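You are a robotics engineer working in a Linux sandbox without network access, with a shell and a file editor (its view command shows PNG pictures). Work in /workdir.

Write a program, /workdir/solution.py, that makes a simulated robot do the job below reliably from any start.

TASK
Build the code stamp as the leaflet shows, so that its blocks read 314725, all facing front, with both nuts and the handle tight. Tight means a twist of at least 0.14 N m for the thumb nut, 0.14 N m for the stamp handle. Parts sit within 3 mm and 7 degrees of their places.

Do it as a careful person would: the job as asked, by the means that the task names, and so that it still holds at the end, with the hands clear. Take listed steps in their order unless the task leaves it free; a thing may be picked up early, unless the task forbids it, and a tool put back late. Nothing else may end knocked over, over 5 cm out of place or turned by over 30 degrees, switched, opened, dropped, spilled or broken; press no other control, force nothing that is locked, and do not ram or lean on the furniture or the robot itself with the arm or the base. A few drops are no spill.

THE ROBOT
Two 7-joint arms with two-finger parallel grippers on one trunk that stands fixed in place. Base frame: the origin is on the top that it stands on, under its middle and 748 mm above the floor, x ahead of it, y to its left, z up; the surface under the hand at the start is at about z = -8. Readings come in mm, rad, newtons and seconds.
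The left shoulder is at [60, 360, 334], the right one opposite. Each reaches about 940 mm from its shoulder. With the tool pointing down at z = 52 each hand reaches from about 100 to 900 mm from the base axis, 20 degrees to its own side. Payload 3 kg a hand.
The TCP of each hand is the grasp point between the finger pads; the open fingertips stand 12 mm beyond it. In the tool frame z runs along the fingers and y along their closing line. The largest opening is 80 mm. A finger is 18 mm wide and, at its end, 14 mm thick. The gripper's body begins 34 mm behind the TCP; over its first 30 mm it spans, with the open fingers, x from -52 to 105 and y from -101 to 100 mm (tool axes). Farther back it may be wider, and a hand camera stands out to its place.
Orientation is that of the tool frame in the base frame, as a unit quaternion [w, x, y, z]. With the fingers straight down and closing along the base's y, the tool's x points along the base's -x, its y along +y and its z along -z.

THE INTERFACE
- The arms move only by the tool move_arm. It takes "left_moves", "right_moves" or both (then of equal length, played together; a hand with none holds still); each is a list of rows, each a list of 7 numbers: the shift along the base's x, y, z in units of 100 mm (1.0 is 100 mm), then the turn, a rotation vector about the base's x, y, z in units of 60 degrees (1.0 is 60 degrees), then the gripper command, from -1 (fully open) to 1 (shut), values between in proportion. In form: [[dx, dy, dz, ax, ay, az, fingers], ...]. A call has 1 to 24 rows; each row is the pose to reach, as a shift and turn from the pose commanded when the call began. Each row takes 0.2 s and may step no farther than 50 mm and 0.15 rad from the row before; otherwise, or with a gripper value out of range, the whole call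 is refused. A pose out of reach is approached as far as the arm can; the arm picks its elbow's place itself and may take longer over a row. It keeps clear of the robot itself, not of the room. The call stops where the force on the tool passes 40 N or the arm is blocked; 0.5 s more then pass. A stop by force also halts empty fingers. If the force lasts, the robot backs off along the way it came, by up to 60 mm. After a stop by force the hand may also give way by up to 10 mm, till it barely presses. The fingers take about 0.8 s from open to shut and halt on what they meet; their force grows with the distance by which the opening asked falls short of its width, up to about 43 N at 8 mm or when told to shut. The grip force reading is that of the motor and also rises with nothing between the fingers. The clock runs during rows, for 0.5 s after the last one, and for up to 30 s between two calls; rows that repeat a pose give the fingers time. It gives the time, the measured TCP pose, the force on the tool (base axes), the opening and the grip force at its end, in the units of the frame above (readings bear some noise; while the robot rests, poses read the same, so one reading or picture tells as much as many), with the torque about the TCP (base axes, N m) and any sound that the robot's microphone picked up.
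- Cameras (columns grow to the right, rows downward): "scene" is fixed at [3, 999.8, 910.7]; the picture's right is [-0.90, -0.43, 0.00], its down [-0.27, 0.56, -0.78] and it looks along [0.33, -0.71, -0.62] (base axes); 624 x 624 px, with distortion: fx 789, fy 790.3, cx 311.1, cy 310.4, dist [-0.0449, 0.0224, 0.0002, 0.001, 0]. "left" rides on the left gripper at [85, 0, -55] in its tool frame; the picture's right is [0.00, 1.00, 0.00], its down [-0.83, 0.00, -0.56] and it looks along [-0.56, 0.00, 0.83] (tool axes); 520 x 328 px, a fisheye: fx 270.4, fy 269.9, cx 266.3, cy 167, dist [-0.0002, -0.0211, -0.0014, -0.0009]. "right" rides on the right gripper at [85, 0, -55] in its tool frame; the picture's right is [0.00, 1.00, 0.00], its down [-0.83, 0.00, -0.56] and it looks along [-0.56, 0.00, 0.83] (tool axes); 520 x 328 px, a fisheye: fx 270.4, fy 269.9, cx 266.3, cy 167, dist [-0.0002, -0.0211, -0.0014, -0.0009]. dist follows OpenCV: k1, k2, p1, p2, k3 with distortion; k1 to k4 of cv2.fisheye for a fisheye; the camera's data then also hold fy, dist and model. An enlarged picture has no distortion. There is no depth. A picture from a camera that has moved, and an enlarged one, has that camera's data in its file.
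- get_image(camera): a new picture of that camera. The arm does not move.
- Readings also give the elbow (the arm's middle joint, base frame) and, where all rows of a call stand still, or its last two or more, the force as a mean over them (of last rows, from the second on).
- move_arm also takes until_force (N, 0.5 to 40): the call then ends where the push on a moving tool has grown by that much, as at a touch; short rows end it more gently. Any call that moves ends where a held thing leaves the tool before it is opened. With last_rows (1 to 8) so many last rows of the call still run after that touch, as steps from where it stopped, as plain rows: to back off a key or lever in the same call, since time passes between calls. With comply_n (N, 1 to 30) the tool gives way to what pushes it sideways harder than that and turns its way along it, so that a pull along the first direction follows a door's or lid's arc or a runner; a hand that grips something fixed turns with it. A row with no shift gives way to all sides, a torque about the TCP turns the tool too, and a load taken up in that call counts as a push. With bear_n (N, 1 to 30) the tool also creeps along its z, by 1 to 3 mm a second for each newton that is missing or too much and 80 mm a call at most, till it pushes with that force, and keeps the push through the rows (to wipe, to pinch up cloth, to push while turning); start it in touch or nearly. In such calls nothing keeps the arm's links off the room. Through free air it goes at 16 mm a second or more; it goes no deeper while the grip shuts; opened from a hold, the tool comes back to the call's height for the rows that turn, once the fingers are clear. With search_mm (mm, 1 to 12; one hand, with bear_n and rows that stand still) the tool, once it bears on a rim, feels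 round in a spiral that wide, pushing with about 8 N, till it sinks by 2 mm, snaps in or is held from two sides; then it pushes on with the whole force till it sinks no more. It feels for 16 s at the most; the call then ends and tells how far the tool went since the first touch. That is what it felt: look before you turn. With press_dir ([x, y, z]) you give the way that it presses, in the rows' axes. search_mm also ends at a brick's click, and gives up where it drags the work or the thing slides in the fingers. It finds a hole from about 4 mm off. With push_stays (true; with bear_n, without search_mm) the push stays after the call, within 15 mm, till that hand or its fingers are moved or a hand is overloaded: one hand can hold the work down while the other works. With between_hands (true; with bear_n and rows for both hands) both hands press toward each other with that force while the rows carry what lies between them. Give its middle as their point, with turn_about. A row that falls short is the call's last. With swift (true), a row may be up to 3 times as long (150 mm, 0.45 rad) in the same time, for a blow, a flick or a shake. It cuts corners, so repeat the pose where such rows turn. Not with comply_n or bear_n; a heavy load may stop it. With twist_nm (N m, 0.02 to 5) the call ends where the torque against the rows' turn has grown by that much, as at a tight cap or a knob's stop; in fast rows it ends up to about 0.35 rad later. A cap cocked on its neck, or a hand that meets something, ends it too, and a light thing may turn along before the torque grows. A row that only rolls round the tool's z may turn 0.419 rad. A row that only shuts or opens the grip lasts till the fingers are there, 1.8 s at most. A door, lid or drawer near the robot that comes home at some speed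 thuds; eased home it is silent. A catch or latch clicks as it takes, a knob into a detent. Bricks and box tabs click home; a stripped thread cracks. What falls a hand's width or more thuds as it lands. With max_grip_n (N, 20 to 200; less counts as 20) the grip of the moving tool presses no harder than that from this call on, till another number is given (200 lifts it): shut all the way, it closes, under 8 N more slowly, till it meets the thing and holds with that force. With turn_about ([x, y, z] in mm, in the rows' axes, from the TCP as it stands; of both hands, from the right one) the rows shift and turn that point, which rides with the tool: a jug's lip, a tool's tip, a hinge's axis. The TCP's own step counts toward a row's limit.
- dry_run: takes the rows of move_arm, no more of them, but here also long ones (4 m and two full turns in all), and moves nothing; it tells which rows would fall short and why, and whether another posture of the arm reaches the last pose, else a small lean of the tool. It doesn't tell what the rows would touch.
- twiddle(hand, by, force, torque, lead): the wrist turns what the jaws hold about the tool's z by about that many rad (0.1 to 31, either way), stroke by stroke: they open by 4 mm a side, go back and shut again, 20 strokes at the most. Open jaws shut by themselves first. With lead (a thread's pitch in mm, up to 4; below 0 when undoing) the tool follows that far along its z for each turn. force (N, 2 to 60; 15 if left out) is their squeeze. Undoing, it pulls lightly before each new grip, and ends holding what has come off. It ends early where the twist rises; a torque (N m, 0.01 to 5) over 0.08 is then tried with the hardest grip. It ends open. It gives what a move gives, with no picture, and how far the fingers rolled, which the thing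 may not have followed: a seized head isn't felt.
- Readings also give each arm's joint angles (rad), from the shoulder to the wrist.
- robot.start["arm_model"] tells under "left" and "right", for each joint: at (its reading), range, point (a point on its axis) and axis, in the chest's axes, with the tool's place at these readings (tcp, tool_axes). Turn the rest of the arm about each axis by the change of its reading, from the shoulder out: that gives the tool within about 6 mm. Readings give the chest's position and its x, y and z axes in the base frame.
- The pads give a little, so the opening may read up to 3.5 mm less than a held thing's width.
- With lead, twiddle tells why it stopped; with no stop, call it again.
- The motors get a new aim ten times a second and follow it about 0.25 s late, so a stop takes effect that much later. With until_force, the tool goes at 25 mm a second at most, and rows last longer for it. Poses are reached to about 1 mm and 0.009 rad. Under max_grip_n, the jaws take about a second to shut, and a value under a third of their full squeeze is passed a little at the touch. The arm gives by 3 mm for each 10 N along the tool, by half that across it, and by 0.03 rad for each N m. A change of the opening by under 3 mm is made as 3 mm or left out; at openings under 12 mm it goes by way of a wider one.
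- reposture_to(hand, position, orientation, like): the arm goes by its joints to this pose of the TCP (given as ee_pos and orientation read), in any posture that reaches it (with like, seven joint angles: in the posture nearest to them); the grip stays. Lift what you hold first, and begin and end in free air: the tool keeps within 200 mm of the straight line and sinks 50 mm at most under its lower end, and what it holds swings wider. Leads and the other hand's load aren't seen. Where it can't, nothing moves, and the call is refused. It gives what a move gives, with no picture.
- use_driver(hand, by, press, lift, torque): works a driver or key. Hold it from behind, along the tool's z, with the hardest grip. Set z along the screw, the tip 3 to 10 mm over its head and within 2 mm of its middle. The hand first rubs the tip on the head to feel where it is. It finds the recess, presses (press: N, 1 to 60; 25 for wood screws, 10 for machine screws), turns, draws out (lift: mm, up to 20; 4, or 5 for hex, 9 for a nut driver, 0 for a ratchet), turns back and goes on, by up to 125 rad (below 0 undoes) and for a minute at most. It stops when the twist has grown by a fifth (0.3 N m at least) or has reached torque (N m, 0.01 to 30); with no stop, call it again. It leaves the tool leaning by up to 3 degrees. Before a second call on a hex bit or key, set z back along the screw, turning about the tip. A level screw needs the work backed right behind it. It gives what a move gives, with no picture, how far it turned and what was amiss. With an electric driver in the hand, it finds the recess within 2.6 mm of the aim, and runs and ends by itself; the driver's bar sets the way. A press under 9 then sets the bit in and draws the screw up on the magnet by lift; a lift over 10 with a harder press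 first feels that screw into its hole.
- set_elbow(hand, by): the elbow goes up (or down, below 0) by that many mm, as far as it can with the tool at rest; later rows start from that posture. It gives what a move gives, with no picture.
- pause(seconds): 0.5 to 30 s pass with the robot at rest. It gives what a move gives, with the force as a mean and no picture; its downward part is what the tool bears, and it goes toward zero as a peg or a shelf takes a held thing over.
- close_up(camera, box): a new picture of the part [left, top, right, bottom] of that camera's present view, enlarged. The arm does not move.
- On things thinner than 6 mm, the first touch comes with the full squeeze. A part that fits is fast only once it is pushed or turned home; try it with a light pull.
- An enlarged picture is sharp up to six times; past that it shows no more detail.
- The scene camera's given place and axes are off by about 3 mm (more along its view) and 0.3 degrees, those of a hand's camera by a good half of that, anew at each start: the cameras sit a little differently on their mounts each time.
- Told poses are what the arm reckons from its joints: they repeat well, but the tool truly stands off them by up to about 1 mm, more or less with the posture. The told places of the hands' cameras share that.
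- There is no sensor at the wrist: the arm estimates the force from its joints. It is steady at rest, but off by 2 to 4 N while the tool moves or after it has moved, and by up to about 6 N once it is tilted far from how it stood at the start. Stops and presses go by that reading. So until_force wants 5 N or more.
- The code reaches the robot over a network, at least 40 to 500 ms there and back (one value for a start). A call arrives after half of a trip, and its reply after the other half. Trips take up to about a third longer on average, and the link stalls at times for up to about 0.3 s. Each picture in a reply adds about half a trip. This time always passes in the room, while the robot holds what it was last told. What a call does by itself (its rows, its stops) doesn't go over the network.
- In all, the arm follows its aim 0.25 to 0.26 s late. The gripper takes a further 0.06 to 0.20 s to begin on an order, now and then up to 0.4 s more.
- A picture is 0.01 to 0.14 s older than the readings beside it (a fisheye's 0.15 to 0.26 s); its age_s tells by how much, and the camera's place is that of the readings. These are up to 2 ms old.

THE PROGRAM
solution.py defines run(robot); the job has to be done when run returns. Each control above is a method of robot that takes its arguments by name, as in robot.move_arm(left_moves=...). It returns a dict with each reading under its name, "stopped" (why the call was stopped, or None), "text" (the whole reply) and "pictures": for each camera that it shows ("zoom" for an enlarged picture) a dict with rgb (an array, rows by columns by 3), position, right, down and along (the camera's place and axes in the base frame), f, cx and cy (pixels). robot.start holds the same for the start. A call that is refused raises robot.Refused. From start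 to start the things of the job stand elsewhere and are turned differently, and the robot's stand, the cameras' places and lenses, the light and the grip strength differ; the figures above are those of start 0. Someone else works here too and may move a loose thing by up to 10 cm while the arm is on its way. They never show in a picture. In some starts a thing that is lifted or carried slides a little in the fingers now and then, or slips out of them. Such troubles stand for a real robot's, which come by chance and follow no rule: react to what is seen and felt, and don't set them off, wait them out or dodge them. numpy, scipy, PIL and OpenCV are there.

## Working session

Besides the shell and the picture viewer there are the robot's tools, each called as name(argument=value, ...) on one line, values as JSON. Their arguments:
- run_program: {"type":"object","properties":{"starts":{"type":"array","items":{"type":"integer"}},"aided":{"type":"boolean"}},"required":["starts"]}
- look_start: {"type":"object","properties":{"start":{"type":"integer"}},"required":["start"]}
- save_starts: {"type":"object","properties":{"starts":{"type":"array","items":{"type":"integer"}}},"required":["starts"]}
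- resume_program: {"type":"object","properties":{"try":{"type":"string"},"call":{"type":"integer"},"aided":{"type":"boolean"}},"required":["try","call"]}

Start 0 reads:
clock: 0.0
left_ee_pos: [484.7, 466.0, 272.9]
left_orientation: [0.001, -0.001, 1.0, -0.001]
left_ft_force: [0.0, 0.0, 0.0]
left_ft_torque: [0.0, 0.0, 0.0]
left_finger_gap: 79.9
left_finger_force: 0.0
left_joint angles: [-0.26, -0.251, 0.014, 2.513, 0.007, 0.88, -0.25]
left_elbow: [60.8, 359.1, 661.1]
right_ee_pos: [637.5, -10.2, 353.6]
right_orientation: [0.001, -0.002, 1.0, 0.0]
right_ft_force: [0.0, 0.0, 0.0]
right_ft_torque: [0.0, 0.0, 0.0]
right_finger_gap: 79.9
right_finger_force: 0.0
right_joint angles: [0.475, 0.387, 0.086, 1.485, -0.035, 1.269, 0.562]
right_elbow: [231.1, -264.0, 595.0]
chest position: [-0.0, -0.1, 333.9]
chest axes: [[1.0, 0.0001, 0.0], [-0.0001, 1.0, 0.0], [0.0, 0.0, 1.0]]
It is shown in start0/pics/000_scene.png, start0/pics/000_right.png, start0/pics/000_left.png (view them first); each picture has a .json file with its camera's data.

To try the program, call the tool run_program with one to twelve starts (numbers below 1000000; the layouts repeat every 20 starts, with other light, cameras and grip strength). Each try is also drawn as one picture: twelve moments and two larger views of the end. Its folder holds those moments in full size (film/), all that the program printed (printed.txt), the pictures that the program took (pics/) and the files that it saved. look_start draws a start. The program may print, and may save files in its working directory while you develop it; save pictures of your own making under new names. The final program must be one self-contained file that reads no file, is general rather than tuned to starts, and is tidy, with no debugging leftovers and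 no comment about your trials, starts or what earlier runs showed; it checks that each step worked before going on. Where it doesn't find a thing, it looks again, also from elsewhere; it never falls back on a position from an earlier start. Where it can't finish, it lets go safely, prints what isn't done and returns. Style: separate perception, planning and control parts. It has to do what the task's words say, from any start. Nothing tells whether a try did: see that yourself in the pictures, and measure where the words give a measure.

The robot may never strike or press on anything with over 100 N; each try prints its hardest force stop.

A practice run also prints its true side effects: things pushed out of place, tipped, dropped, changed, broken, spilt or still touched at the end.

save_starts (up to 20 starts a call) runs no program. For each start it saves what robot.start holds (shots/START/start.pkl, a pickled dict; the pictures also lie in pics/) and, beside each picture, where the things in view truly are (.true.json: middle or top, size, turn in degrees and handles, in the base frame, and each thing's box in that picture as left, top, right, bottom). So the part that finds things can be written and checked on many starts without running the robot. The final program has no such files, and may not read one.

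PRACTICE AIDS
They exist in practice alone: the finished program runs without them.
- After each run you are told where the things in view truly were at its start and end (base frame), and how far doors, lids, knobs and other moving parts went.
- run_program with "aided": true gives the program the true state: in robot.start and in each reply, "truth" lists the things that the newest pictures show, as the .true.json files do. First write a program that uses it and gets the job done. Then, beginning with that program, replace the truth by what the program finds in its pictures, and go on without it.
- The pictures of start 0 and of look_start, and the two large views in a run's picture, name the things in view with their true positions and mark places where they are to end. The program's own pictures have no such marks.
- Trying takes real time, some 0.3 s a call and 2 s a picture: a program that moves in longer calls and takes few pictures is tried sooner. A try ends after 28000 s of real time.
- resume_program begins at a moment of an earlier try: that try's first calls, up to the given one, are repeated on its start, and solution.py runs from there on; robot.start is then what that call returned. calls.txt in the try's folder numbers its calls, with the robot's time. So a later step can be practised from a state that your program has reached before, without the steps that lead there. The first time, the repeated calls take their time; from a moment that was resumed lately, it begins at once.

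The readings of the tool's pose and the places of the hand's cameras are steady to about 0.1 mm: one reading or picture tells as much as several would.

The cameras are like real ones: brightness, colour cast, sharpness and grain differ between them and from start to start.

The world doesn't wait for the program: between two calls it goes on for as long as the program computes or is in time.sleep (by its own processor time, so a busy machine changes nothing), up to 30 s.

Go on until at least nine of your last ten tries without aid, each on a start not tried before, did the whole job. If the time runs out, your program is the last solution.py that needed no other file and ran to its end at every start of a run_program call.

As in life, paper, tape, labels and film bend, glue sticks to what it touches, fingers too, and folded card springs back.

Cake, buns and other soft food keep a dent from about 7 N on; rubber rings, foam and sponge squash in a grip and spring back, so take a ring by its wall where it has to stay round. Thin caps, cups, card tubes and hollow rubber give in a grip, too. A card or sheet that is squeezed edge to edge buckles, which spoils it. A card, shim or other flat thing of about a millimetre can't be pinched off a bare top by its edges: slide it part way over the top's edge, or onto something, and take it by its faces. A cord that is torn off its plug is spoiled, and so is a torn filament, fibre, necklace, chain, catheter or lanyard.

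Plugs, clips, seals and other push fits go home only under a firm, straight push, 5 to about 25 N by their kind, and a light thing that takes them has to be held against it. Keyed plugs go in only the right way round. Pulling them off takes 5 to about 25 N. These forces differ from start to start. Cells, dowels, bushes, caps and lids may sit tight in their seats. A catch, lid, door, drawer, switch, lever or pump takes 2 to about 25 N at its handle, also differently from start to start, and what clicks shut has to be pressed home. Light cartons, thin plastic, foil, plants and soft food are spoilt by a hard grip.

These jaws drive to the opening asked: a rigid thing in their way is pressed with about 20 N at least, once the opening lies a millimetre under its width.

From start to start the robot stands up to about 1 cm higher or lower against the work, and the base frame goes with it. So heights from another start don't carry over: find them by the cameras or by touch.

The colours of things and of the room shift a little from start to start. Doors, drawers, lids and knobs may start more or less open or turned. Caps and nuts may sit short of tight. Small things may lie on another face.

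```bash
cd /workdir; ls -laR . | head -50; cat start0/pics/*.json | head -150; nproc; python3 -c "import cv2, scipy, numpy; print(cv2.__version__, scipy.__version__, numpy.__version__)"
```

```text
.:
total 16
drwxr-xr-x  4 agent agent 4096 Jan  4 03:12 .
drwxr-xr-x 22 root  root  4096 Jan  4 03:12 ..
drwxr-xr-x  2 agent agent 4096 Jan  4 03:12 pics
drwxr-xr-x  3 agent agent 4096 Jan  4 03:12 start0

./pics:
total 8
drwxr-xr-x 2 agent agent 4096 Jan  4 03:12 .
drwxr-xr-x 4 agent agent 4096 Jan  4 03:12 ..

./start0:
total 12
drwxr-xr-x 3 agent agent 4096 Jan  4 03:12 .
drwxr-xr-x 4 agent agent 4096 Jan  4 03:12 ..
drwxr-xr-x 2 agent agent 4096 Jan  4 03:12 pics

./start0/pics:
total 1068
drwxr-xr-x 2 agent agent   4096 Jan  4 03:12 .
drwxr-xr-x 3 agent agent   4096 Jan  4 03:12 ..
-rw-r--r-- 1 agent agent    273 Jan  1  1970 000_left.json
-rw-r--r-- 1 agent agent 229327 Jan  1  1970 000_left.png
-rw-r--r-- 1 agent agent    269 Jan  1  1970 000_right.json
-rw-r--r-- 1 agent agent 269633 Jan  1  1970 000_right.png
-rw-r--r-- 1 agent agent    271 Jan  1  1970 000_scene.json
-rw-r--r-- 1 agent agent 573412 Jan  1  1970 000_scene.png
{"position": [399.7, 466.2, 328.0], "right": [-0.0001, 1.0, -0.0009], "down": [0.8269, 0.0006, 0.5623], "along": [0.5623, -0.0007, -0.8269], "f": 270.4, "cx": 266.3, "cy": 167.0, "fy": 269.9, "dist": [-0.0002, -0.0211, -0.0014, -0.0009], "model": "fisheye", "age_s": 0.231}{"position": [552.7, -11.4, 408.5], "right": [-0.0016, 1.0, 0.0009], "down": [0.8265, 0.0008, 0.563], "along": [0.563, 0.0017, -0.8265], "f": 270.4, "cx": 266.3, "cy": 167.0, "fy": 269.9, "dist": [-0.0002, -0.0211, -0.0014, -0.0009], "model": "fisheye", "age_s": 0.184}{"position": [3.0, 999.8, 910.7], "right": [-0.9044, -0.4266, 0.0], "down": [-0.2661, 0.5642, -0.7816], "along":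 [0.3334, -0.7069, -0.6238], "f": 789.0, "cx": 311.1, "cy": 310.4, "fy": 790.3, "dist": [-0.0449, 0.0224, 0.0002, 0.001, 0], "model": "radial", "age_s": 0.095}2
4.12.0 1.16.1 2.3.5
```

View /workdir/start0/pics/000_scene.png

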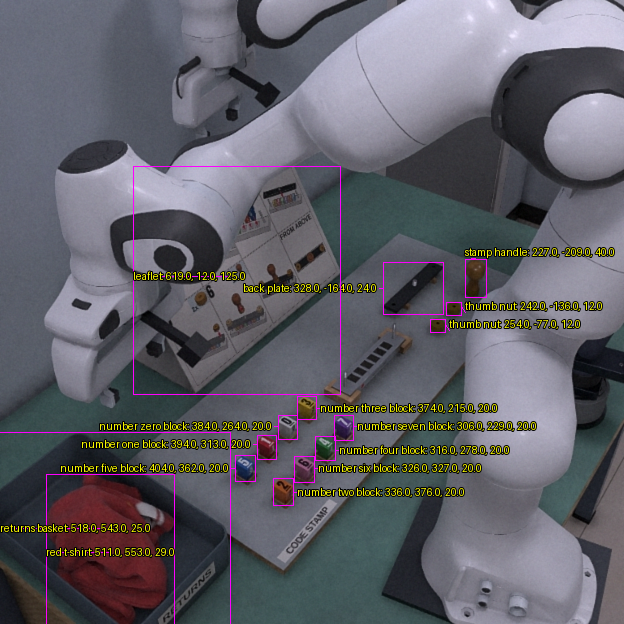

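View /workdir/start0/pics/000_right.png

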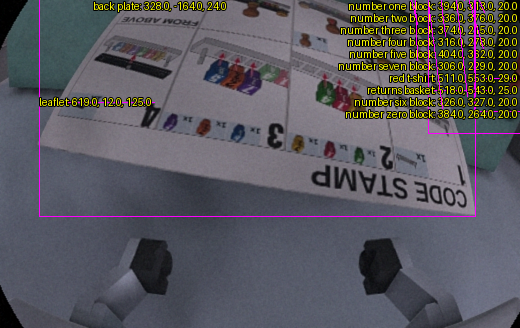

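View /workdir/start0/pics/000_left.png

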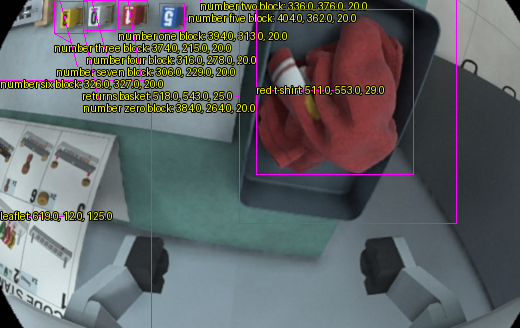

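save_starts(starts=[0,1,2,3,4,5,6,7,8,9,10,11,12,13,14,15,16,17,18,19])

```text
shots/0: start.pkl, pics/000_scene.true.json, pics/000_right.true.json, pics/000_left.true.json
shots/1: start.pkl, pics/000_scene.true.json, pics/000_right.true.json, pics/000_left.true.json
shots/2: start.pkl, pics/000_scene.true.json, pics/000_right.true.json, pics/000_left.true.json
shots/3: start.pkl, pics/000_scene.true.json, pics/000_right.true.json, pics/000_left.true.json
shots/4: start.pkl, pics/000_scene.true.json, pics/000_right.true.json, pics/000_left.true.json
shots/5: start.pkl, pics/000_scene.true.json, pics/000_right.true.json, pics/000_left.true.json
shots/6: start.pkl, pics/000_scene.true.json, pics/000_right.true.json, pics/000_left.true.json
shots/7: start.pkl, pics/000_scene.true.json, pics/000_right.true.json, pics/000_left.true.json
shots/8: start.pkl, pics/000_scene.true.json, pics/000_right.true.json, pics/000_left.true.json
shots/9: start.pkl, pics/000_scene.true.json, pics/000_right.true.json, pics/000_left.true.json
shots/10: start.pkl, pics/000_scene.true.json, pics/000_right.true.json, pics/000_left.true.json
shots/11: start.pkl, pics/000_scene.true.json, pics/000_right.true.json, pics/000_left.true.json
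shots/12: start.pkl, pics/000_scene.true.json, pics/000_right.true.json, pics/000_left.true.json
shots/13: start.pkl, pics/000_scene.true.json, pics/000_right.true.json, pics/000_left.true.json
shots/14: start.pkl, pics/000_scene.true.json, pics/000_right.true.json, pics/000_left.true.json
shots/15: start.pkl, pics/000_scene.true.json, pics/000_right.true.json, pics/000_left.true.json
shots/16: start.pkl, pics/000_scene.true.json, pics/000_right.true.json, pics/000_left.true.json
shots/17: start.pkl, pics/000_scene.true.json, pics/000_right.true.json, pics/000_left.true.json
shots/18: start.pkl, pics/000_scene.true.json, pics/000_right.true.json, pics/000_left.true.json
shots/19: start.pkl, pics/000_scene.true.json, pics/000_right.true.json, pics/000_left.true.json
```

```bash
cd /workdir; ls -R shots | head -40; cat shots/0/pics/*scene*.true.json; python3 -c "
import pickle
d=pickle.load(open('shots/0/start.pkl','rb'))
for k,v in d.items():
    if k!='pictures': print(k, v)
    else:
        for c,p in v.items(): print(c, {a:(b if a!='rgb' else b.shape) for a,b in p.items()})
"
```

```text
shots:
0
1
10
11
12
13
14
15
16
17
18
19
2
3
4
5
6
7
8
9

shots/0:
pics
start.pkl

shots/0/pics:
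000_left.json
000_left.png
000_left.true.json
000_right.json
000_right.png
000_right.true.json
000_scene.json
000_scene.png
000_scene.true.json

shots/1:
pics
start.pkl
{"time_s": 0.0, "things": [{"name": "number one block", "centre": [394.0, 313.0, 20.0], "size": [17.0, 24.0, 32.0], "yaw": -101.0, "tilt": 0, "foot_top_z": [4.0, 36.0], "box": [257, 435, 276, 459]}, {"name": "number two block", "centre": [336.0, 376.0, 20.0], "size": [17.0, 24.0, 32.0], "yaw": -101.0, "tilt": 0, "foot_top_z": [4.0, 36.0], "box": [273, 478, 293, 505]}, {"name": "number three block", "centre": [374.0, 215.0, 20.0], "size": [17.0, 24.0, 32.0], "yaw": -101.0, "tilt": 0, "foot_top_z": [4.0, 36.0], "box": [297, 396, 316, 419]}, {"name": "number four block", "centre": [316.0, 278.0, 20.0], "size": [17.0, 24.0, 32.0], "yaw": -101.0, "tilt": 0, "foot_top_z": [4.0, 36.0], "box": [315, 436, 335, 460]}, {"name": "number five block", "centre": [404.0, 362.0, 20.0], "size": [17.0, 24.0, 32.0], "yaw": -101.0, "tilt": 0, "foot_top_z": [4.0, 36.0], "box": [235, 455, 255, 481]}, {"name": "number seven block", "centre": [306.0, 229.0, 20.0], "size": [17.0, 24.0, 32.0], "yaw": -101.0, "tilt": 0, "foot_top_z": [4.0, 36.0], "box": [334, 415, 353, 440]}, {"name": "back plate", "centre": [328.0, -164.0, 24.0], "size": [172.0, 28.0, 19.0], "yaw": -101.0, "tilt": 0, "foot_top_z": [14.0, 33.0], "box": [383, 262, 443, 314]}, {"name": "thumb nut", "centre": [254.0, -77.0, 12.0], "size": [26.0, 26.0, 15.0], "yaw": -101.0, "tilt": 0, "foot_top_z": [4.0, 19.0], "box": [430, 319, 445, 332]}, {"name": "thumb nut", "centre": [242.0, -136.0, 12.0], "size": [26.0, 26.0, 15.0], "yaw": -101.0, "tilt": 0, "foot_top_z": [4.0, 19.0], "box": [446, 302, 461, 315]}, {"name": "stamp handle", "centre": [227.0, -209.0, 40.0], "size": [36.0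, 36.0, 71.0], "yaw": -101.0, "tilt": 0, "foot_top_z": [4.0, 75.0], "box": [465, 259, 486, 297]}, {"name": "red t-shirt", "centre": [511.0, 553.0, 29.0], "corners": [[404.0, 579.0, 4.0], [534.0, 452.0, 7.0], [633.0, 517.0, -2.0], [434.0, 638.0, 2.0]], "top_z": 109.0, "own_corners": [[446.0, 572.0, -2.0], [504.0, 554.0, -2.0], [526.0, 458.0, -1.0], [467.0, 625.0, -3.0]], "lies_open": 0.19, "neck": [606.0, 509.0, -2.0], "box": [46, 474, 174, 627]}, {"name": "returns basket", "centre": [518.0, 543.0, 25.0], "size": [180.0, 300.0, 65.0], "yaw": -101.0, "tilt": 0, "foot_top_z": [-8.0, 57.0], "box": [-5, 432, 230, 627]}, {"name": "leaflet", "centre": [619.0, 12.0, 125.0], "size": [420.0, 193.0, 265.0], "yaw": -101.0, "tilt": 0, "foot_top_z": [-8.0, 258.0], "box": [133, 166, 340, 394]}, {"name": "number six block", "centre": [326.0, 327.0, 20.0], "size": [17.0, 24.0, 32.0], "yaw": -101.0, "tilt": 0, "foot_top_z": [4.0, 36.0], "box": [294, 456, 314, 482]}, {"name": "number zero block", "centre": [384.0, 264.0, 20.0], "size": [17.0, 24.0, 32.0], "yaw": -101.0, "tilt": 0, "foot_top_z": [4.0, 36.0], "box": [278, 415, 297, 439]}]}stopped None
text clock: 0.0
left_ee_pos: [484.7, 466.0, 272.9]
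left_orientation: [0.001, -0.001, 1.0, -0.001]
left_ft_force: [0.0, 0.0, 0.0]
left_ft_torque: [0.0, 0.0, 0.0]
left_finger_gap: 79.9
left_finger_force: 0.0
left_joint angles: [-0.26, -0.251, 0.014, 2.513, 0.007, 0.88, -0.25]
left_elbow: [60.8, 359.1, 661.1]
right_ee_pos: [637.5, -10.2, 353.6]
right_orientation: [0.001, -0.002, 1.0, 0.0]
right_ft_force: [0.0, 0.0, 0.0]
right_ft_torque: [0.0, 0.0, 0.0]
right_finger_gap: 79.9
right_finger_force: 0.0
right_joint angles: [0.475, 0.387, 0.086, 1.485, -0.035, 1.269, 0.562]
right_elbow: [231.1, -264.0, 595.0]
chest position: [-0.0, -0.1, 333.9]
chest axes: [[1.0, 0.0001, 0.0], [-0.0001, 1.0, 0.0], [0.0, 0.0, 1.0]]
clock 0.0
left_ee_pos [484.7, 466.0, 272.9]
left_orientation [0.001, -0.001, 1.0, -0.001]
left_ft_force [0.0, 0.0, 0.0]
left_ft_torque [0.0, 0.0, 0.0]
left_finger_gap 79.9
left_finger_force 0.0
left_joint angles [-0.26, -0.251, 0.014, 2.513, 0.007, 0.88, -0.25]
left_elbow [60.8, 359.1, 661.1]
right_ee_pos [637.5, -10.2, 353.6]
right_orientation [0.001, -0.002, 1.0, 0.0]
right_ft_force [0.0, 0.0, 0.0]
right_ft_torque [0.0, 0.0, 0.0]
right_finger_gap 79.9
right_finger_force 0.0
right_joint angles [0.475, 0.387, 0.086, 1.485, -0.035, 1.269, 0.562]
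right_elbow [231.1, -264.0, 595.0]
chest position [-0.0, -0.1, 333.9]
chest axes [[1.0, 0.0001, 0.0], [-0.0001, 1.0, 0.0], [0.0, 0.0, 1.0]]
scene {'position': array([  3. , 999.8, 910.7]), 'right': array([-0.9044, -0.4266,  0.    ]), 'down': array([-0.2661,  0.5642, -0.7816]), 'along': array([ 0.3334, -0.7069, -0.6238]), 'f': 789.0, 'cx': 311.1, 'cy': 310.4, 'fy': 790.3, 'dist': array([-0.0449,  0.0224,  0.0002,  0.001 ,  0.    ]), 'model': 'radial', 'age_s': 0.095, 'rgb': (624, 624, 3)}
right {'position': array([552.7, -11.4, 408.5]), 'right': array([-1.6e-03,  1.0e+00,  9.0e-04]), 'down': array([8.265e-01, 8.000e-04, 5.630e-01]), 'along': array([ 0.563 ,  0.0017, -0.8265]), 'f': 270.4, 'cx': 266.3, 'cy': 167.0, 'fy': 269.9, 'dist': array([-0.0002, -0.0211, -0.0014, -0.0009]), 'model': 'fisheye', 'age_s': 0.184, 'rgb': (328, 520, 3)}
left {'position': array([399.7, 466.2, 328. ]), 'right': array([-1.e-04,  1.e+00, -9.e-04]), 'down': array([8.269e-01, 6.000e-04, 5.623e-01]), 'along': array([ 5.623e-01, -7.000e-04, -8.269e-01]), 'f': 270.4, 'cx': 266.3, 'cy': 167.0, 'fy': 269.9, 'dist': array([-0.0002, -0.0211, -0.0014, -0.0009]), 'model': 'fisheye', 'age_s': 0.231, 'rgb': (328, 520, 3)}
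arm_model {'left': {'at': [-0.2597, -0.2522, 0.01466, 2.51293, 0.00768, 0.88017, -0.24923], 'range': [[-2.86234, 2.86234], [-1.72788, 1.72788], [-2.86234, 2.86234], [0.10472, 3.03687], [-2.86234, 2.86234], [-0.57596, 3.12414], [-3.64774, 2.07694]], 'point': [[60.0, 360.0, 0.0], [60.0, 360.0, 0.0], [-16.2, 339.7, 306.0], [61.3, 359.1, 326.6], [399.4, 444.5, 145.8], [399.4, 444.5, 145.8], [484.7, 466.1, 38.9]], 'axis': [[0.0, 0.0, -1.0], [-0.2569, 0.9664, 0.0], [0.2411, 0.0641, -0.9684], [-0.2432, 0.97, 0.0036], [-0.7475, -0.1898, 0.6366], [-0.2479, 0.9688, -0.0023], [-0.0012, 0.0021, 1.0]], 'slides': [False, False, False, False, False, False, False], 'tcp': [484.9, 465.9, -61.1], 'tool_axes': [[-1.0, -0.0014, -0.0012], [-0.0014, 1.0, -0.0021], [0.0012, -0.0021, -1.0]]}, 'right': {'at': [0.47543, 0.38816, 0.08517, 1.4844, -0.03508, 1.26885, 0.56182], 'range': [[-2.86234, 2.86234], [-1.72788, 1.72788], [-2.86234, 2.86234], [0.10472, 3.03687], [-2.86234, 2.86234], [-0.57596, 3.12414], [-3.64774, 2.07694]], 'point': [[60.0, -360.0, 0.0], [60.0, -360.0, 0.0], [166.3, -305.3, 292.5], [230.8, -264.2, 261.4], [562.8, -57.4, 226.6], [562.8, -57.4, 226.6], [637.4, -10.3, 119.7]], 'axis': [[0.0, 0.0, 1.0], [-0.4577, 0.8891, 0.0], [0.3365, 0.1732, 0.9256], [-0.526, 0.8499, 0.0322], [0.8072, 0.5108, -0.2958], [-0.535, 0.8448, -0.0013], [0.0021, -0.0002, -1.0]], 'slides': [False, False, False, False, False, False, False], 'tcp': [637.6, -10.3, 19.7], 'tool_axes': [[-1.0, -0.0028, -0.0021], [-0.0028, 1.0, -0.0002], [0.0021, -0.0002, -1.0]]}}
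```

```bash
cd /workdir; python3 -c "
import json,glob
from PIL import Image
for s in range(20):
    things={}
    for c in ['scene','left','right']:
        for t in json.load(open(f'shots/{s}/pics/000_{c}.true.json'))['things']:
            things[(t['name'],tuple(t['centre']))]=t
    print('---',s)
    print('; '.join(f\"{k[0].replace('number ','').replace(' block','')} {[int(x) for x in k[1]]} {t.get('yaw')} {t.get('tilt') or ''}\" for k,t in things.items()))
for p in range(2):
  im=Image.new('RGB',(624*3,624*2))
  for i in range(6):
    im.paste(Image.open(f'shots/{p*6+i}/pics/000_scene.png'),(624*(i%3),624*(i//3)))
  im.save(f'/tmp/m{p}.png')
"
```

```text
--- 0
one [394, 313, 20] -101.0 ; two [336, 376, 20] -101.0 ; three [374, 215, 20] -101.0 ; four [316, 278, 20] -101.0 ; five [404, 362, 20] -101.0 ; seven [306, 229, 20] -101.0 ; back plate [328, -164, 24] -101.0 ; thumb nut [254, -77, 12] -101.0 ; thumb nut [242, -136, 12] -101.0 ; stamp handle [227, -209, 40] -101.0 ; red t-shirt [511, 553, 29] None ; returns basket [518, 543, 25] -101.0 ; leaflet [619, 12, 125] -101.0 ; six [326, 327, 20] -101.0 ; zero [384, 264, 20] -101.0 
--- 1
one [402, 236, 28] -99.0 ; two [341, 297, 28] -99.0 ; three [385, 137, 28] -99.0 ; four [324, 198, 28] -99.0 ; five [410, 285, 28] -99.0 ; seven [316, 149, 28] -99.0 ; back plate [352, -242, 31] -99.0 ; thumb nut [275, -159, 19] -99.0 ; thumb nut [265, -218, 19] -99.0 ; stamp handle [301, -305, 28] 3.0 84; leaflet [636, -57, 132] -99.0 ; red t-shirt [510, 480, 36] None ; zero [393, 187, 28] -99.0 ; returns basket [517, 470, 32] -99.0 ; six [333, 248, 28] -99.0 ; stamp kit board [370, -12, 14] -99.0 
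--- 2
one [335, 179, 18] -92.0 ; two [268, 232, 18] -92.0 ; three [331, 79, 18] -92.0 ; four [263, 132, 18] -92.0 ; five [337, 229, 18] -92.0 ; seven [261, 82, 18] -92.0 ; back plate [345, -302, 22] -92.0 ; thumb nut [258, -228, 10] -92.0 ; stamp handle [252, -363, 38] -92.0 ; zero [333, 129, 18] -92.0 ; red t-shirt [413, 434, 27] None ; leaflet [604, -83, 123] -92.0 ; returns basket [421, 426, 23] -92.0 ; six [265, 182, 18] -92.0 ; stamp kit board [335, -71, 4] -92.0 ; stamp frame [305, -70, 31] -92.0 
--- 3
one [392, 310, 19] -101.0 ; two [333, 372, 19] -101.0 ; three [373, 211, 19] -101.0 ; four [314, 274, 19] -101.0 ; five [402, 359, 19] -101.0 ; seven [304, 225, 19] -101.0 ; back plate [329, -167, 22] -101.0 ; thumb nut [254, -81, 10] -101.0 ; thumb nut [243, -140, 10] -101.0 ; stamp handle [246, -222, 19] -101.0 84; leaflet [613, 12, 123] -101.0 ; stamp kit board [354, 62, 5] -101.0 ; stamp frame [324, 68, 31] -101.0 ; red t-shirt [507, 550, 27] None ; returns basket [514, 540, 23] -101.0 ; zero [383, 260, 19] -101.0 
--- 4
one [272, 182, 25] -85.0 ; two [198, 226, 25] -85.0 ; three [280, 82, 25] -85.0 ; four [206, 126, 25] -85.0 ; five [268, 232, 25] -85.0 ; seven [211, 76, 25] -85.0 ; back plate [343, -294, 29] -85.0 ; thumb nut [247, -232, 17] -85.0 ; thumb nut [252, -292, 17] -85.0 ; stamp handle [258, -366, 45] -85.0 ; leaflet [573, -52, 130] -85.0 ; zero [276, 132, 25] -85.0 
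--- 5
one [303, 259, 27] -79.0 ; two [225, 295, 27] -79.0 ; three [322, 161, 27] -79.0 ; four [244, 197, 27] -79.0 ; five [311, 291, 27] 96.0 ; seven [253, 148, 27] -79.0 ; back plate [423, -207, 31] -79.0 ; thumb nut [321, -155, 19] -79.0 ; thumb nut [332, -214, 19] -79.0 ; stamp handle [346, -287, 47] -79.0 ; leaflet [614, 108, 132] -79.0 ; zero [313, 210, 27] -79.0 
--- 6
one [314, 232, 24] -90.0 ; two [244, 281, 24] -90.0 ; three [314, 132, 24] -90.0 ; four [244, 181, 24] -90.0 ; five [314, 282, 24] -90.0 ; seven [244, 131, 24] -90.0 ; back plate [345, -248, 27] -90.0 ; thumb nut [255, -179, 15] -90.0 ; thumb nut [259, -225, 15] 26.0 ; stamp handle [275, -330, 24] 64.0 84; zero [314, 182, 24] -90.0 ; leaflet [590, -37, 128] -89.0 ; red t-shirt [379, 490, 32] None ; six [244, 231, 24] -90.0 ; returns basket [388, 482, 28] -90.0 ; stamp kit board [324, -18, 10] -90.0 
--- 7
one [315, 337, 24] -98.0 ; two [253, 397, 24] -98.0 ; three [301, 238, 24] -98.0 ; four [239, 298, 24] -98.0 ; five [322, 387, 24] -98.0 ; seven [232, 248, 24] -98.0 ; back plate [277, -142, 28] -98.0 ; thumb nut [198, -60, 16] -98.0 ; thumb nut [190, -120, 16] -98.0 ; stamp handle [179, -194, 44] -98.0 ; leaflet [557, 50, 129] -98.0 ; red t-shirt [418, 584, 33] None ; returns basket [425, 574, 29] -98.0 ; zero [308, 288, 24] -98.0 ; six [246, 347, 24] -98.0 
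--- 8
one [279, 231, 20] -90.0 ; two [210, 281, 20] -90.0 ; three [279, 131, 20] -90.0 ; four [209, 181, 20] -90.0 ; five [280, 281, 20] -90.0 ; seven [209, 131, 20] -90.0 ; back plate [306, -250, 24] -90.0 ; thumb nut [216, -179, 12] -90.0 ; thumb nut [216, -239, 12] -90.0 ; stamp handle [216, -314, 40] -90.0 ; leaflet [557, -21, 125] -90.0 ; zero [279, 181, 20] -90.0 ; red t-shirt [347, 488, 29] None ; stamp kit board [288, -20, 6] -90.0 ; returns basket [356, 480, 25] -90.0 ; stamp frame [258, -19, 33] -90.0 
--- 9
one [341, 336, 20] -103.0 ; two [285, 401, 20] -103.0 ; three [318, 239, 20] -103.0 ; four [262, 304, 20] -103.0 ; five [353, 385, 20] -103.0 ; seven [250, 255, 20] -103.0 ; back plate [259, -138, 23] -103.0 ; thumb nut [188, -49, 11] -103.0 ; thumb nut [174, -107, 11] -103.0 ; stamp handle [157, -180, 39] -103.0 ; leaflet [555, 28, 124] -103.0 ; red t-shirt [466, 572, 28] None ; returns basket [472, 562, 24] -103.0 ; six [273, 352, 20] -103.0 ; zero [330, 287, 20] -103.0 
--- 10
one [325, 313, 20] -87.0 ; two [253, 360, 20] -87.0 ; three [329, 213, 20] -87.0 ; four [257, 260, 20] -87.0 ; five [323, 363, 20] -87.0 ; seven [260, 210, 20] -87.0 ; back plate [376, -165, 24] -87.0 ; thumb nut [283, -99, 12] -87.0 ; thumb nut [286, -159, 12] -87.0 ; stamp handle [289, -234, 40] -87.0 ; leaflet [616, 76, 125] -87.0 ; red t-shirt [380, 574, 29] None ; returns basket [389, 566, 25] -87.0 ; stamp kit board [346, 64, 6] -87.0 ; zero [327, 263, 20] -87.0 ; stamp frame [316, 62, 33] -87.0 
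--- 11
one [359, 182, 27] -93.0 ; two [292, 236, 27] -93.0 ; three [354, 82, 27] -93.0 ; four [287, 136, 27] -93.0 ; five [363, 253, 27] 176.0 ; seven [284, 86, 27] -93.0 ; back plate [363, -299, 31] -93.0 ; thumb nut [277, -224, 19] -93.0 ; thumb nut [273, -284, 19] -93.0 ; stamp handle [269, -359, 47] -93.0 ; leaflet [625, -83, 132] -93.0 ; stamp frame [326, -66, 40] -93.0 ; stamp kit board [355, -68, 13] -93.0 ; red t-shirt [440, 436, 36] None ; returns basket [448, 428, 32] -93.0 ; zero [356, 132, 27] -93.0 
--- 12
one [278, 161, 26] -85.0 ; two [204, 204, 26] -85.0 ; three [288, 61, 26] -85.0 ; four [213, 104, 26] -85.0 ; five [274, 210, 26] -85.0 ; seven [218, 54, 26] -85.0 ; back plate [353, -314, 29] -85.0 ; thumb nut [257, -253, 17] -85.0 ; thumb nut [270, -318, 17] 121.0 ; stamp handle [270, -388, 45] -85.0 ; leaflet [574, -40, 130] -84.0 ; zero [283, 111, 26] -85.0 ; six [209, 154, 26] -85.0 ; stamp kit board [312, -87, 12] -85.0 ; red t-shirt [320, 424, 34] None ; stamp frame [282, -90, 38] -85.0 
--- 13
one [358, 308, 18] -98.0 ; two [295, 367, 18] -98.0 ; three [345, 209, 18] -98.0 ; four [282, 268, 18] -98.0 ; five [365, 358, 18] -98.0 ; seven [276, 218, 18] -98.0 ; back plate [325, -172, 22] -98.0 ; thumb nut [245, -90, 10] -98.0 ; thumb nut [237, -150, 10] -98.0 ; stamp handle [227, -224, 38] -98.0 ; leaflet [603, 24, 123] -98.0 ; red t-shirt [458, 556, 27] None ; returns basket [465, 546, 23] -98.0 ; stamp kit board [335, 59, 4] -98.0 ; stamp frame [306, 63, 31] -98.0 ; six [289, 317, 18] -98.0 
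--- 14
one [305, 212, 24] -84.0 ; two [230, 253, 24] -84.0 ; three [316, 112, 24] -84.0 ; four [241, 154, 24] -84.0 ; five [299, 261, 24] -84.0 ; seven [246, 104, 24] -84.0 ; back plate [388, -262, 27] -84.0 ; thumb nut [291, -203, 15] -84.0 ; thumb nut [298, -262, 15] -84.0 ; stamp handle [306, -337, 43] -84.0 ; leaflet [611, -6, 129] -84.0 ; zero [310, 162, 24] -84.0 ; red t-shirt [342, 476, 33] None ; stamp kit board [343, -36, 10] -84.0 ; returns basket [351, 468, 28] -84.0 ; stamp frame [313, -39, 36] -84.0 
--- 15
one [385, 321, 23] -101.0 ; two [326, 383, 23] -101.0 ; three [367, 223, 23] -101.0 ; four [307, 285, 23] -101.0 ; five [395, 370, 23] -101.0 ; seven [298, 236, 23] -101.0 ; back plate [325, -156, 26] -101.0 ; thumb nut [249, -70, 14] -101.0 ; thumb nut [238, -129, 14] -101.0 ; stamp handle [281, -205, 23] -11.0 84; leaflet [613, 23, 127] -101.0 ; red t-shirt [499, 562, 31] None ; six [317, 334, 23] -101.0 ; returns basket [506, 552, 27] -101.0 ; zero [376, 272, 23] -101.0 ; stamp frame [319, 79, 35] -101.0 
--- 16
one [386, 228, 21] -101.0 ; two [327, 290, 21] -101.0 ; three [368, 129, 21] -101.0 ; four [308, 191, 21] -101.0 ; five [395, 277, 21] -101.0 ; seven [316, 124, 21] 147.0 ; back plate [328, -250, 24] -101.0 ; thumb nut [252, -164, 12] -101.0 ; thumb nut [241, -223, 12] -101.0 ; stamp handle [227, -297, 40] -101.0 ; red t-shirt [499, 470, 29] None ; returns basket [506, 460, 25] -101.0 ; zero [377, 179, 21] -101.0 ; leaflet [615, -69, 125] -101.0 ; six [317, 241, 21] -101.0 
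--- 17
one [304, 256, 27] -83.0 ; two [228, 298, 27] -83.0 ; three [316, 157, 27] -83.0 ; four [240, 198, 27] -83.0 ; five [298, 306, 27] -83.0 ; seven [246, 149, 27] -83.0 ; back plate [391, -217, 30] -83.0 ; thumb nut [293, -158, 18] -83.0 ; thumb nut [306, -201, 18] -175.0 ; stamp handle [310, -292, 46] -83.0 ; leaflet [611, 42, 131] -83.0 ; zero [310, 207, 27] -83.0 ; six [234, 248, 27] -83.0 ; red t-shirt [339, 521, 35] None ; returns basket [348, 514, 31] -83.0 ; stamp frame [314, 6, 39] -83.0 
--- 18
one [345, 334, 19] -104.0 ; two [289, 399, 19] -104.0 ; three [321, 237, 19] -104.0 ; four [265, 302, 19] -104.0 ; five [357, 382, 19] -104.0 ; seven [253, 254, 19] -104.0 ; back plate [260, -139, 23] -104.0 ; thumb nut [189, -50, 11] -104.0 ; thumb nut [175, -108, 11] -104.0 ; stamp handle [157, -181, 39] -104.0 ; leaflet [547, 2, 124] -103.0 ; red t-shirt [472, 569, 28] None ; returns basket [478, 559, 24] -104.0 ; stamp kit board [295, 89, 5] -104.0 ; stamp frame [266, 96, 32] -104.0 ; zero [333, 285, 19] -104.0 
--- 19
one [377, 167, 23] -98.0 ; two [315, 226, 23] -98.0 ; three [363, 68, 23] -98.0 ; four [301, 127, 23] -98.0 ; five [384, 217, 23] -98.0 ; seven [294, 78, 23] -98.0 ; back plate [340, -312, 27] -98.0 ; thumb nut [260, -230, 15] -98.0 ; thumb nut [266, -311, 15] -95.0 ; leaflet [619, -120, 128] -98.0 ; zero [370, 118, 23] -98.0 ; six [308, 177, 23] -98.0 ; red t-shirt [479, 414, 32] None ; returns basket [487, 404, 28] -98.0 ; stamp kit board [352, -82, 9] -98.0 ; stamp frame [322, -78, 36] -98.0 
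```

View /tmp/m0.png

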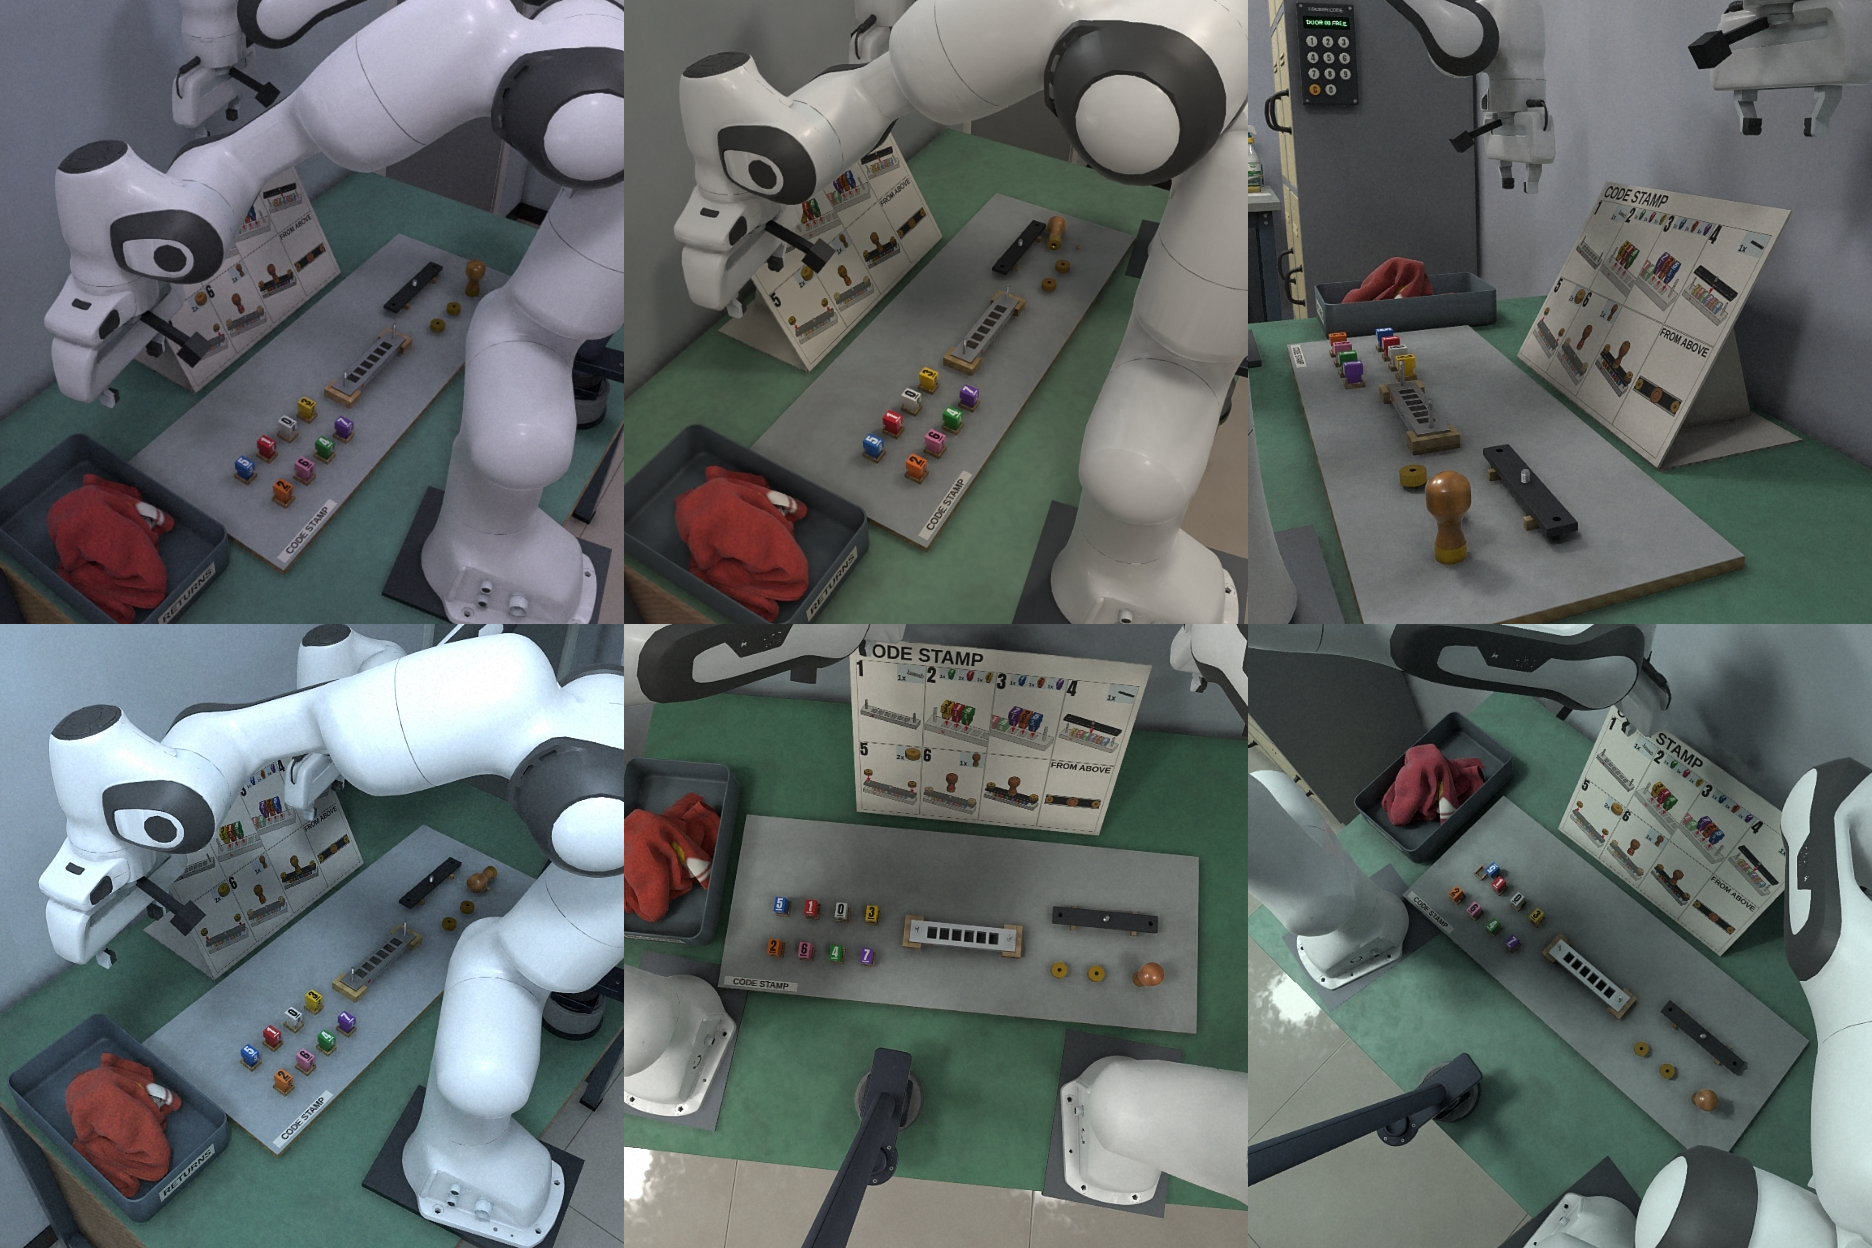

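```bash
cd /workdir; python3 -c "
from PIL import Image
im=Image.new('RGB',(480*4,480*4))
for i in range(14):
    im.paste(Image.open(f'shots/{6+i}/pics/000_scene.png').resize((480,480)),(480*(i%4),480*(i//4)))
im.save(f'/tmp/m1.png')
import pickle
for s in range(20):
    d=pickle.load(open(f'shots/{s}/start.pkl','rb'))
    p=d['pictures']['scene']
    print(s,p['position'],p['along'],p['f'],p['rgb'].shape, d['left_ee_pos'],d['right_ee_pos'], d['pictures']['left']['f'],d['pictures']['left']['rgb'].shape, d['left_orientation'], d['right_orientation'])
"
cat > solution.py <<'E'
from PIL import Image
def run(robot):
    r=robot.close_up(camera='scene',box=[225,10,385,170])
    print(r['text'])
    print({k:v for k,v in r['pictures']['zoom'].items() if k!='rgb'}, r['pictures']['zoom']['rgb'].shape)
    for b in ([375,20,535,180],[225,90,365,230],[350,90,490,230],[270,250,410,390],[135,250,265,380],[420,255,555,390]):
        r=robot.close_up(camera='scene',box=b)
E
```

```text
0 [  3.  999.8 910.7] [ 0.3334 -0.7069 -0.6238] 789.0 (624, 624, 3) [484.7, 466.0, 272.9] [637.5, -10.2, 353.6] 270.4 (328, 520, 3) [0.001, -0.001, 1.0, -0.001] [0.001, -0.002, 1.0, 0.0]
1 [ 80.6 910.6 896.9] [ 0.273  -0.7057 -0.6538] 789.0 (624, 624, 3) [552.0, 287.0, 283.7] [564.1, -151.6, 348.3] 270.4 (328, 520, 3) [0.0, 0.002, 1.0, 0.001] [0.0, -0.001, 1.0, 0.0]
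2 [  91.9 -885.1  342.3] [ 0.4219  0.8732 -0.2438] 750.5 (624, 624, 3) [558.5, 214.3, 249.7] [629.7, -293.9, 342.7] 270.4 (328, 520, 3) [0.0, 0.0, 1.0, 0.0] [0.0, 0.0, 1.0, 0.0]
3 [ -48.5  952.5 1014.3] [ 0.3539 -0.6165 -0.7033] 789.0 (624, 624, 3) [476.0, 473.8, 350.5] [485.6, -15.9, 249.5] 270.4 (328, 520, 3) [0.0, 0.0, 1.0, 0.0] [0.001, 0.0, 1.0, 0.0]
4 [  68.3  -61.9 1024.9] [ 0.1988  0.0365 -0.9794] 626.1 (624, 624, 3) [568.6, 169.9, 308.7] [579.6, -347.8, 332.6] 270.4 (328, 520, 3) [0.0, 0.001, 1.0, 0.0] [0.0, 0.0, 1.0, 0.0]
5 [ 164.5 -110.8  988.3] [ 0.1682  0.2169 -0.9616] 516.5 (624, 624, 3) [553.4, 268.1, 348.8] [644.4, -119.8, 329.9] 270.4 (328, 520, 3) [0.0, 0.0, 1.0, 0.0] [0.0, 0.0, 1.0, 0.0]
6 [ 42.6 611.7 675.6] [ 0.3952 -0.639  -0.6599] 682.0 (624, 624, 3) [493.1, 264.9, 256.1] [558.1, -211.1, 358.6] 270.4 (328, 520, 3) [0.0, 0.0, 1.0, 0.0] [0.0, 0.0, 1.0, 0.0]
7 [119.8 994.1 329.2] [ 0.3268 -0.9225 -0.2054] 739.7 (624, 624, 3) [474.5, 509.8, 361.8] [605.9, 75.9, 330.2] 270.4 (328, 520, 3) [0.0, 0.0, 1.0, 0.0] [0.0, 0.0, 1.0, 0.0]
8 [  65.3 -833.   340.2] [ 0.3782  0.8941 -0.24  ] 789.0 (624, 624, 3) [489.9, 262.4, 343.9] [556.3, -194.6, 256.4] 270.4 (328, 520, 3) [0.0, 0.0, 1.0, 0.0] [0.0, 0.001, 1.0, 0.0]
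9 [-230.5 -173.5  775.6] [ 0.6209  0.3262 -0.7128] 605.5 (624, 624, 3) [435.6, 533.1, 356.4] [607.7, 48.8, 331.7] 270.4 (328, 520, 3) [-0.001, -0.002, 1.0, 0.0] [0.0, 0.0, 1.0, 0.0]
10 [-32.3 640.8 789.9] [ 0.4892 -0.4588 -0.7417] 662.0 (624, 624, 3) [470.6, 479.6, 336.3] [583.2, -51.4, 307.2] 270.4 (328, 520, 3) [0.0, 0.0, 1.0, 0.0] [0.0, 0.0, 1.0, 0.0]
11 [  85.8 -713.5  751.9] [ 0.244   0.6967 -0.6746] 678.7 (624, 624, 3) [636.6, 289.6, 343.1] [492.5, -198.8, 343.3] 270.4 (328, 520, 3) [0.0, 0.0, 1.0, 0.0] [-0.001, 0.0, 1.0, 0.0]
12 [ -43.5 -131.7  966.3] [ 0.4093  0.0999 -0.9069] 557.4 (624, 624, 3) [535.7, 143.1, 290.4] [578.3, -327.4, 329.4] 270.4 (328, 520, 3) [0.0, 0.0, 1.0, 0.0] [-0.001, 0.001, 1.0, 0.001]
13 [ 62.5 -61.5 998.9] [ 0.291   0.1721 -0.9411] 580.4 (624, 624, 3) [483.6, 466.4, 286.4] [481.2, -62.3, 281.7] 270.4 (328, 520, 3) [0.001, -0.001, 1.0, 0.0] [0.0, 0.0, 1.0, 0.0]
14 [ 102.9   31.  1035.1] [ 0.1804 -0.0538 -0.9821] 618.7 (624, 624, 3) [543.8, 286.5, 339.4] [544.6, -269.5, 285.4] 270.4 (328, 520, 3) [0.0, 0.0, 1.0, 0.0] [0.0, 0.0, 1.0, 0.0]
15 [-16.  985.8 888.4] [ 0.3336 -0.7058 -0.625 ] 789.0 (624, 624, 3) [433.3, 436.3, 252.3] [641.2, -26.1, 317.3] 270.4 (328, 520, 3) [0.0, -0.001, 1.0, 0.0] [0.0, -0.001, 1.0, -0.001]
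16 [ 98.7 788.5 392.2] [ 0.406  -0.8592 -0.3113] 678.6 (624, 624, 3) [553.1, 320.4, 272.9] [639.7, -262.9, 357.2] 270.4 (328, 520, 3) [0.0, 0.0, 1.0, 0.0] [-0.001, 0.0, 1.0, 0.0]
17 [-98.4  10.2 892.6] [ 0.4398  0.072  -0.8952] 296.4 (624, 624, 3) [501.9, 266.4, 306.9] [540.2, -190.0, 326.6] 270.4 (328, 520, 3) [0.0, 0.0, 1.0, 0.0] [0.001, 0.0, 1.0, 0.0]
18 [-184.  -253.4  783.5] [ 0.5398  0.4108 -0.7347] 611.5 (624, 624, 3) [468.6, 447.1, 312.6] [485.0, -23.7, 252.1] 270.4 (328, 520, 3) [0.0, 0.001, 1.0, 0.0] [0.001, 0.0, 1.0, 0.0]
19 [ 95.  540.7 708.5] [ 0.3104 -0.5864 -0.7482] 741.1 (624, 624, 3) [520.3, 159.3, 330.0] [574.7, -259.7, 302.2] 270.4 (328, 520, 3) [0.0, 0.0, 1.0, 0.0] [0.0, -0.001, 1.0, 0.0]
```

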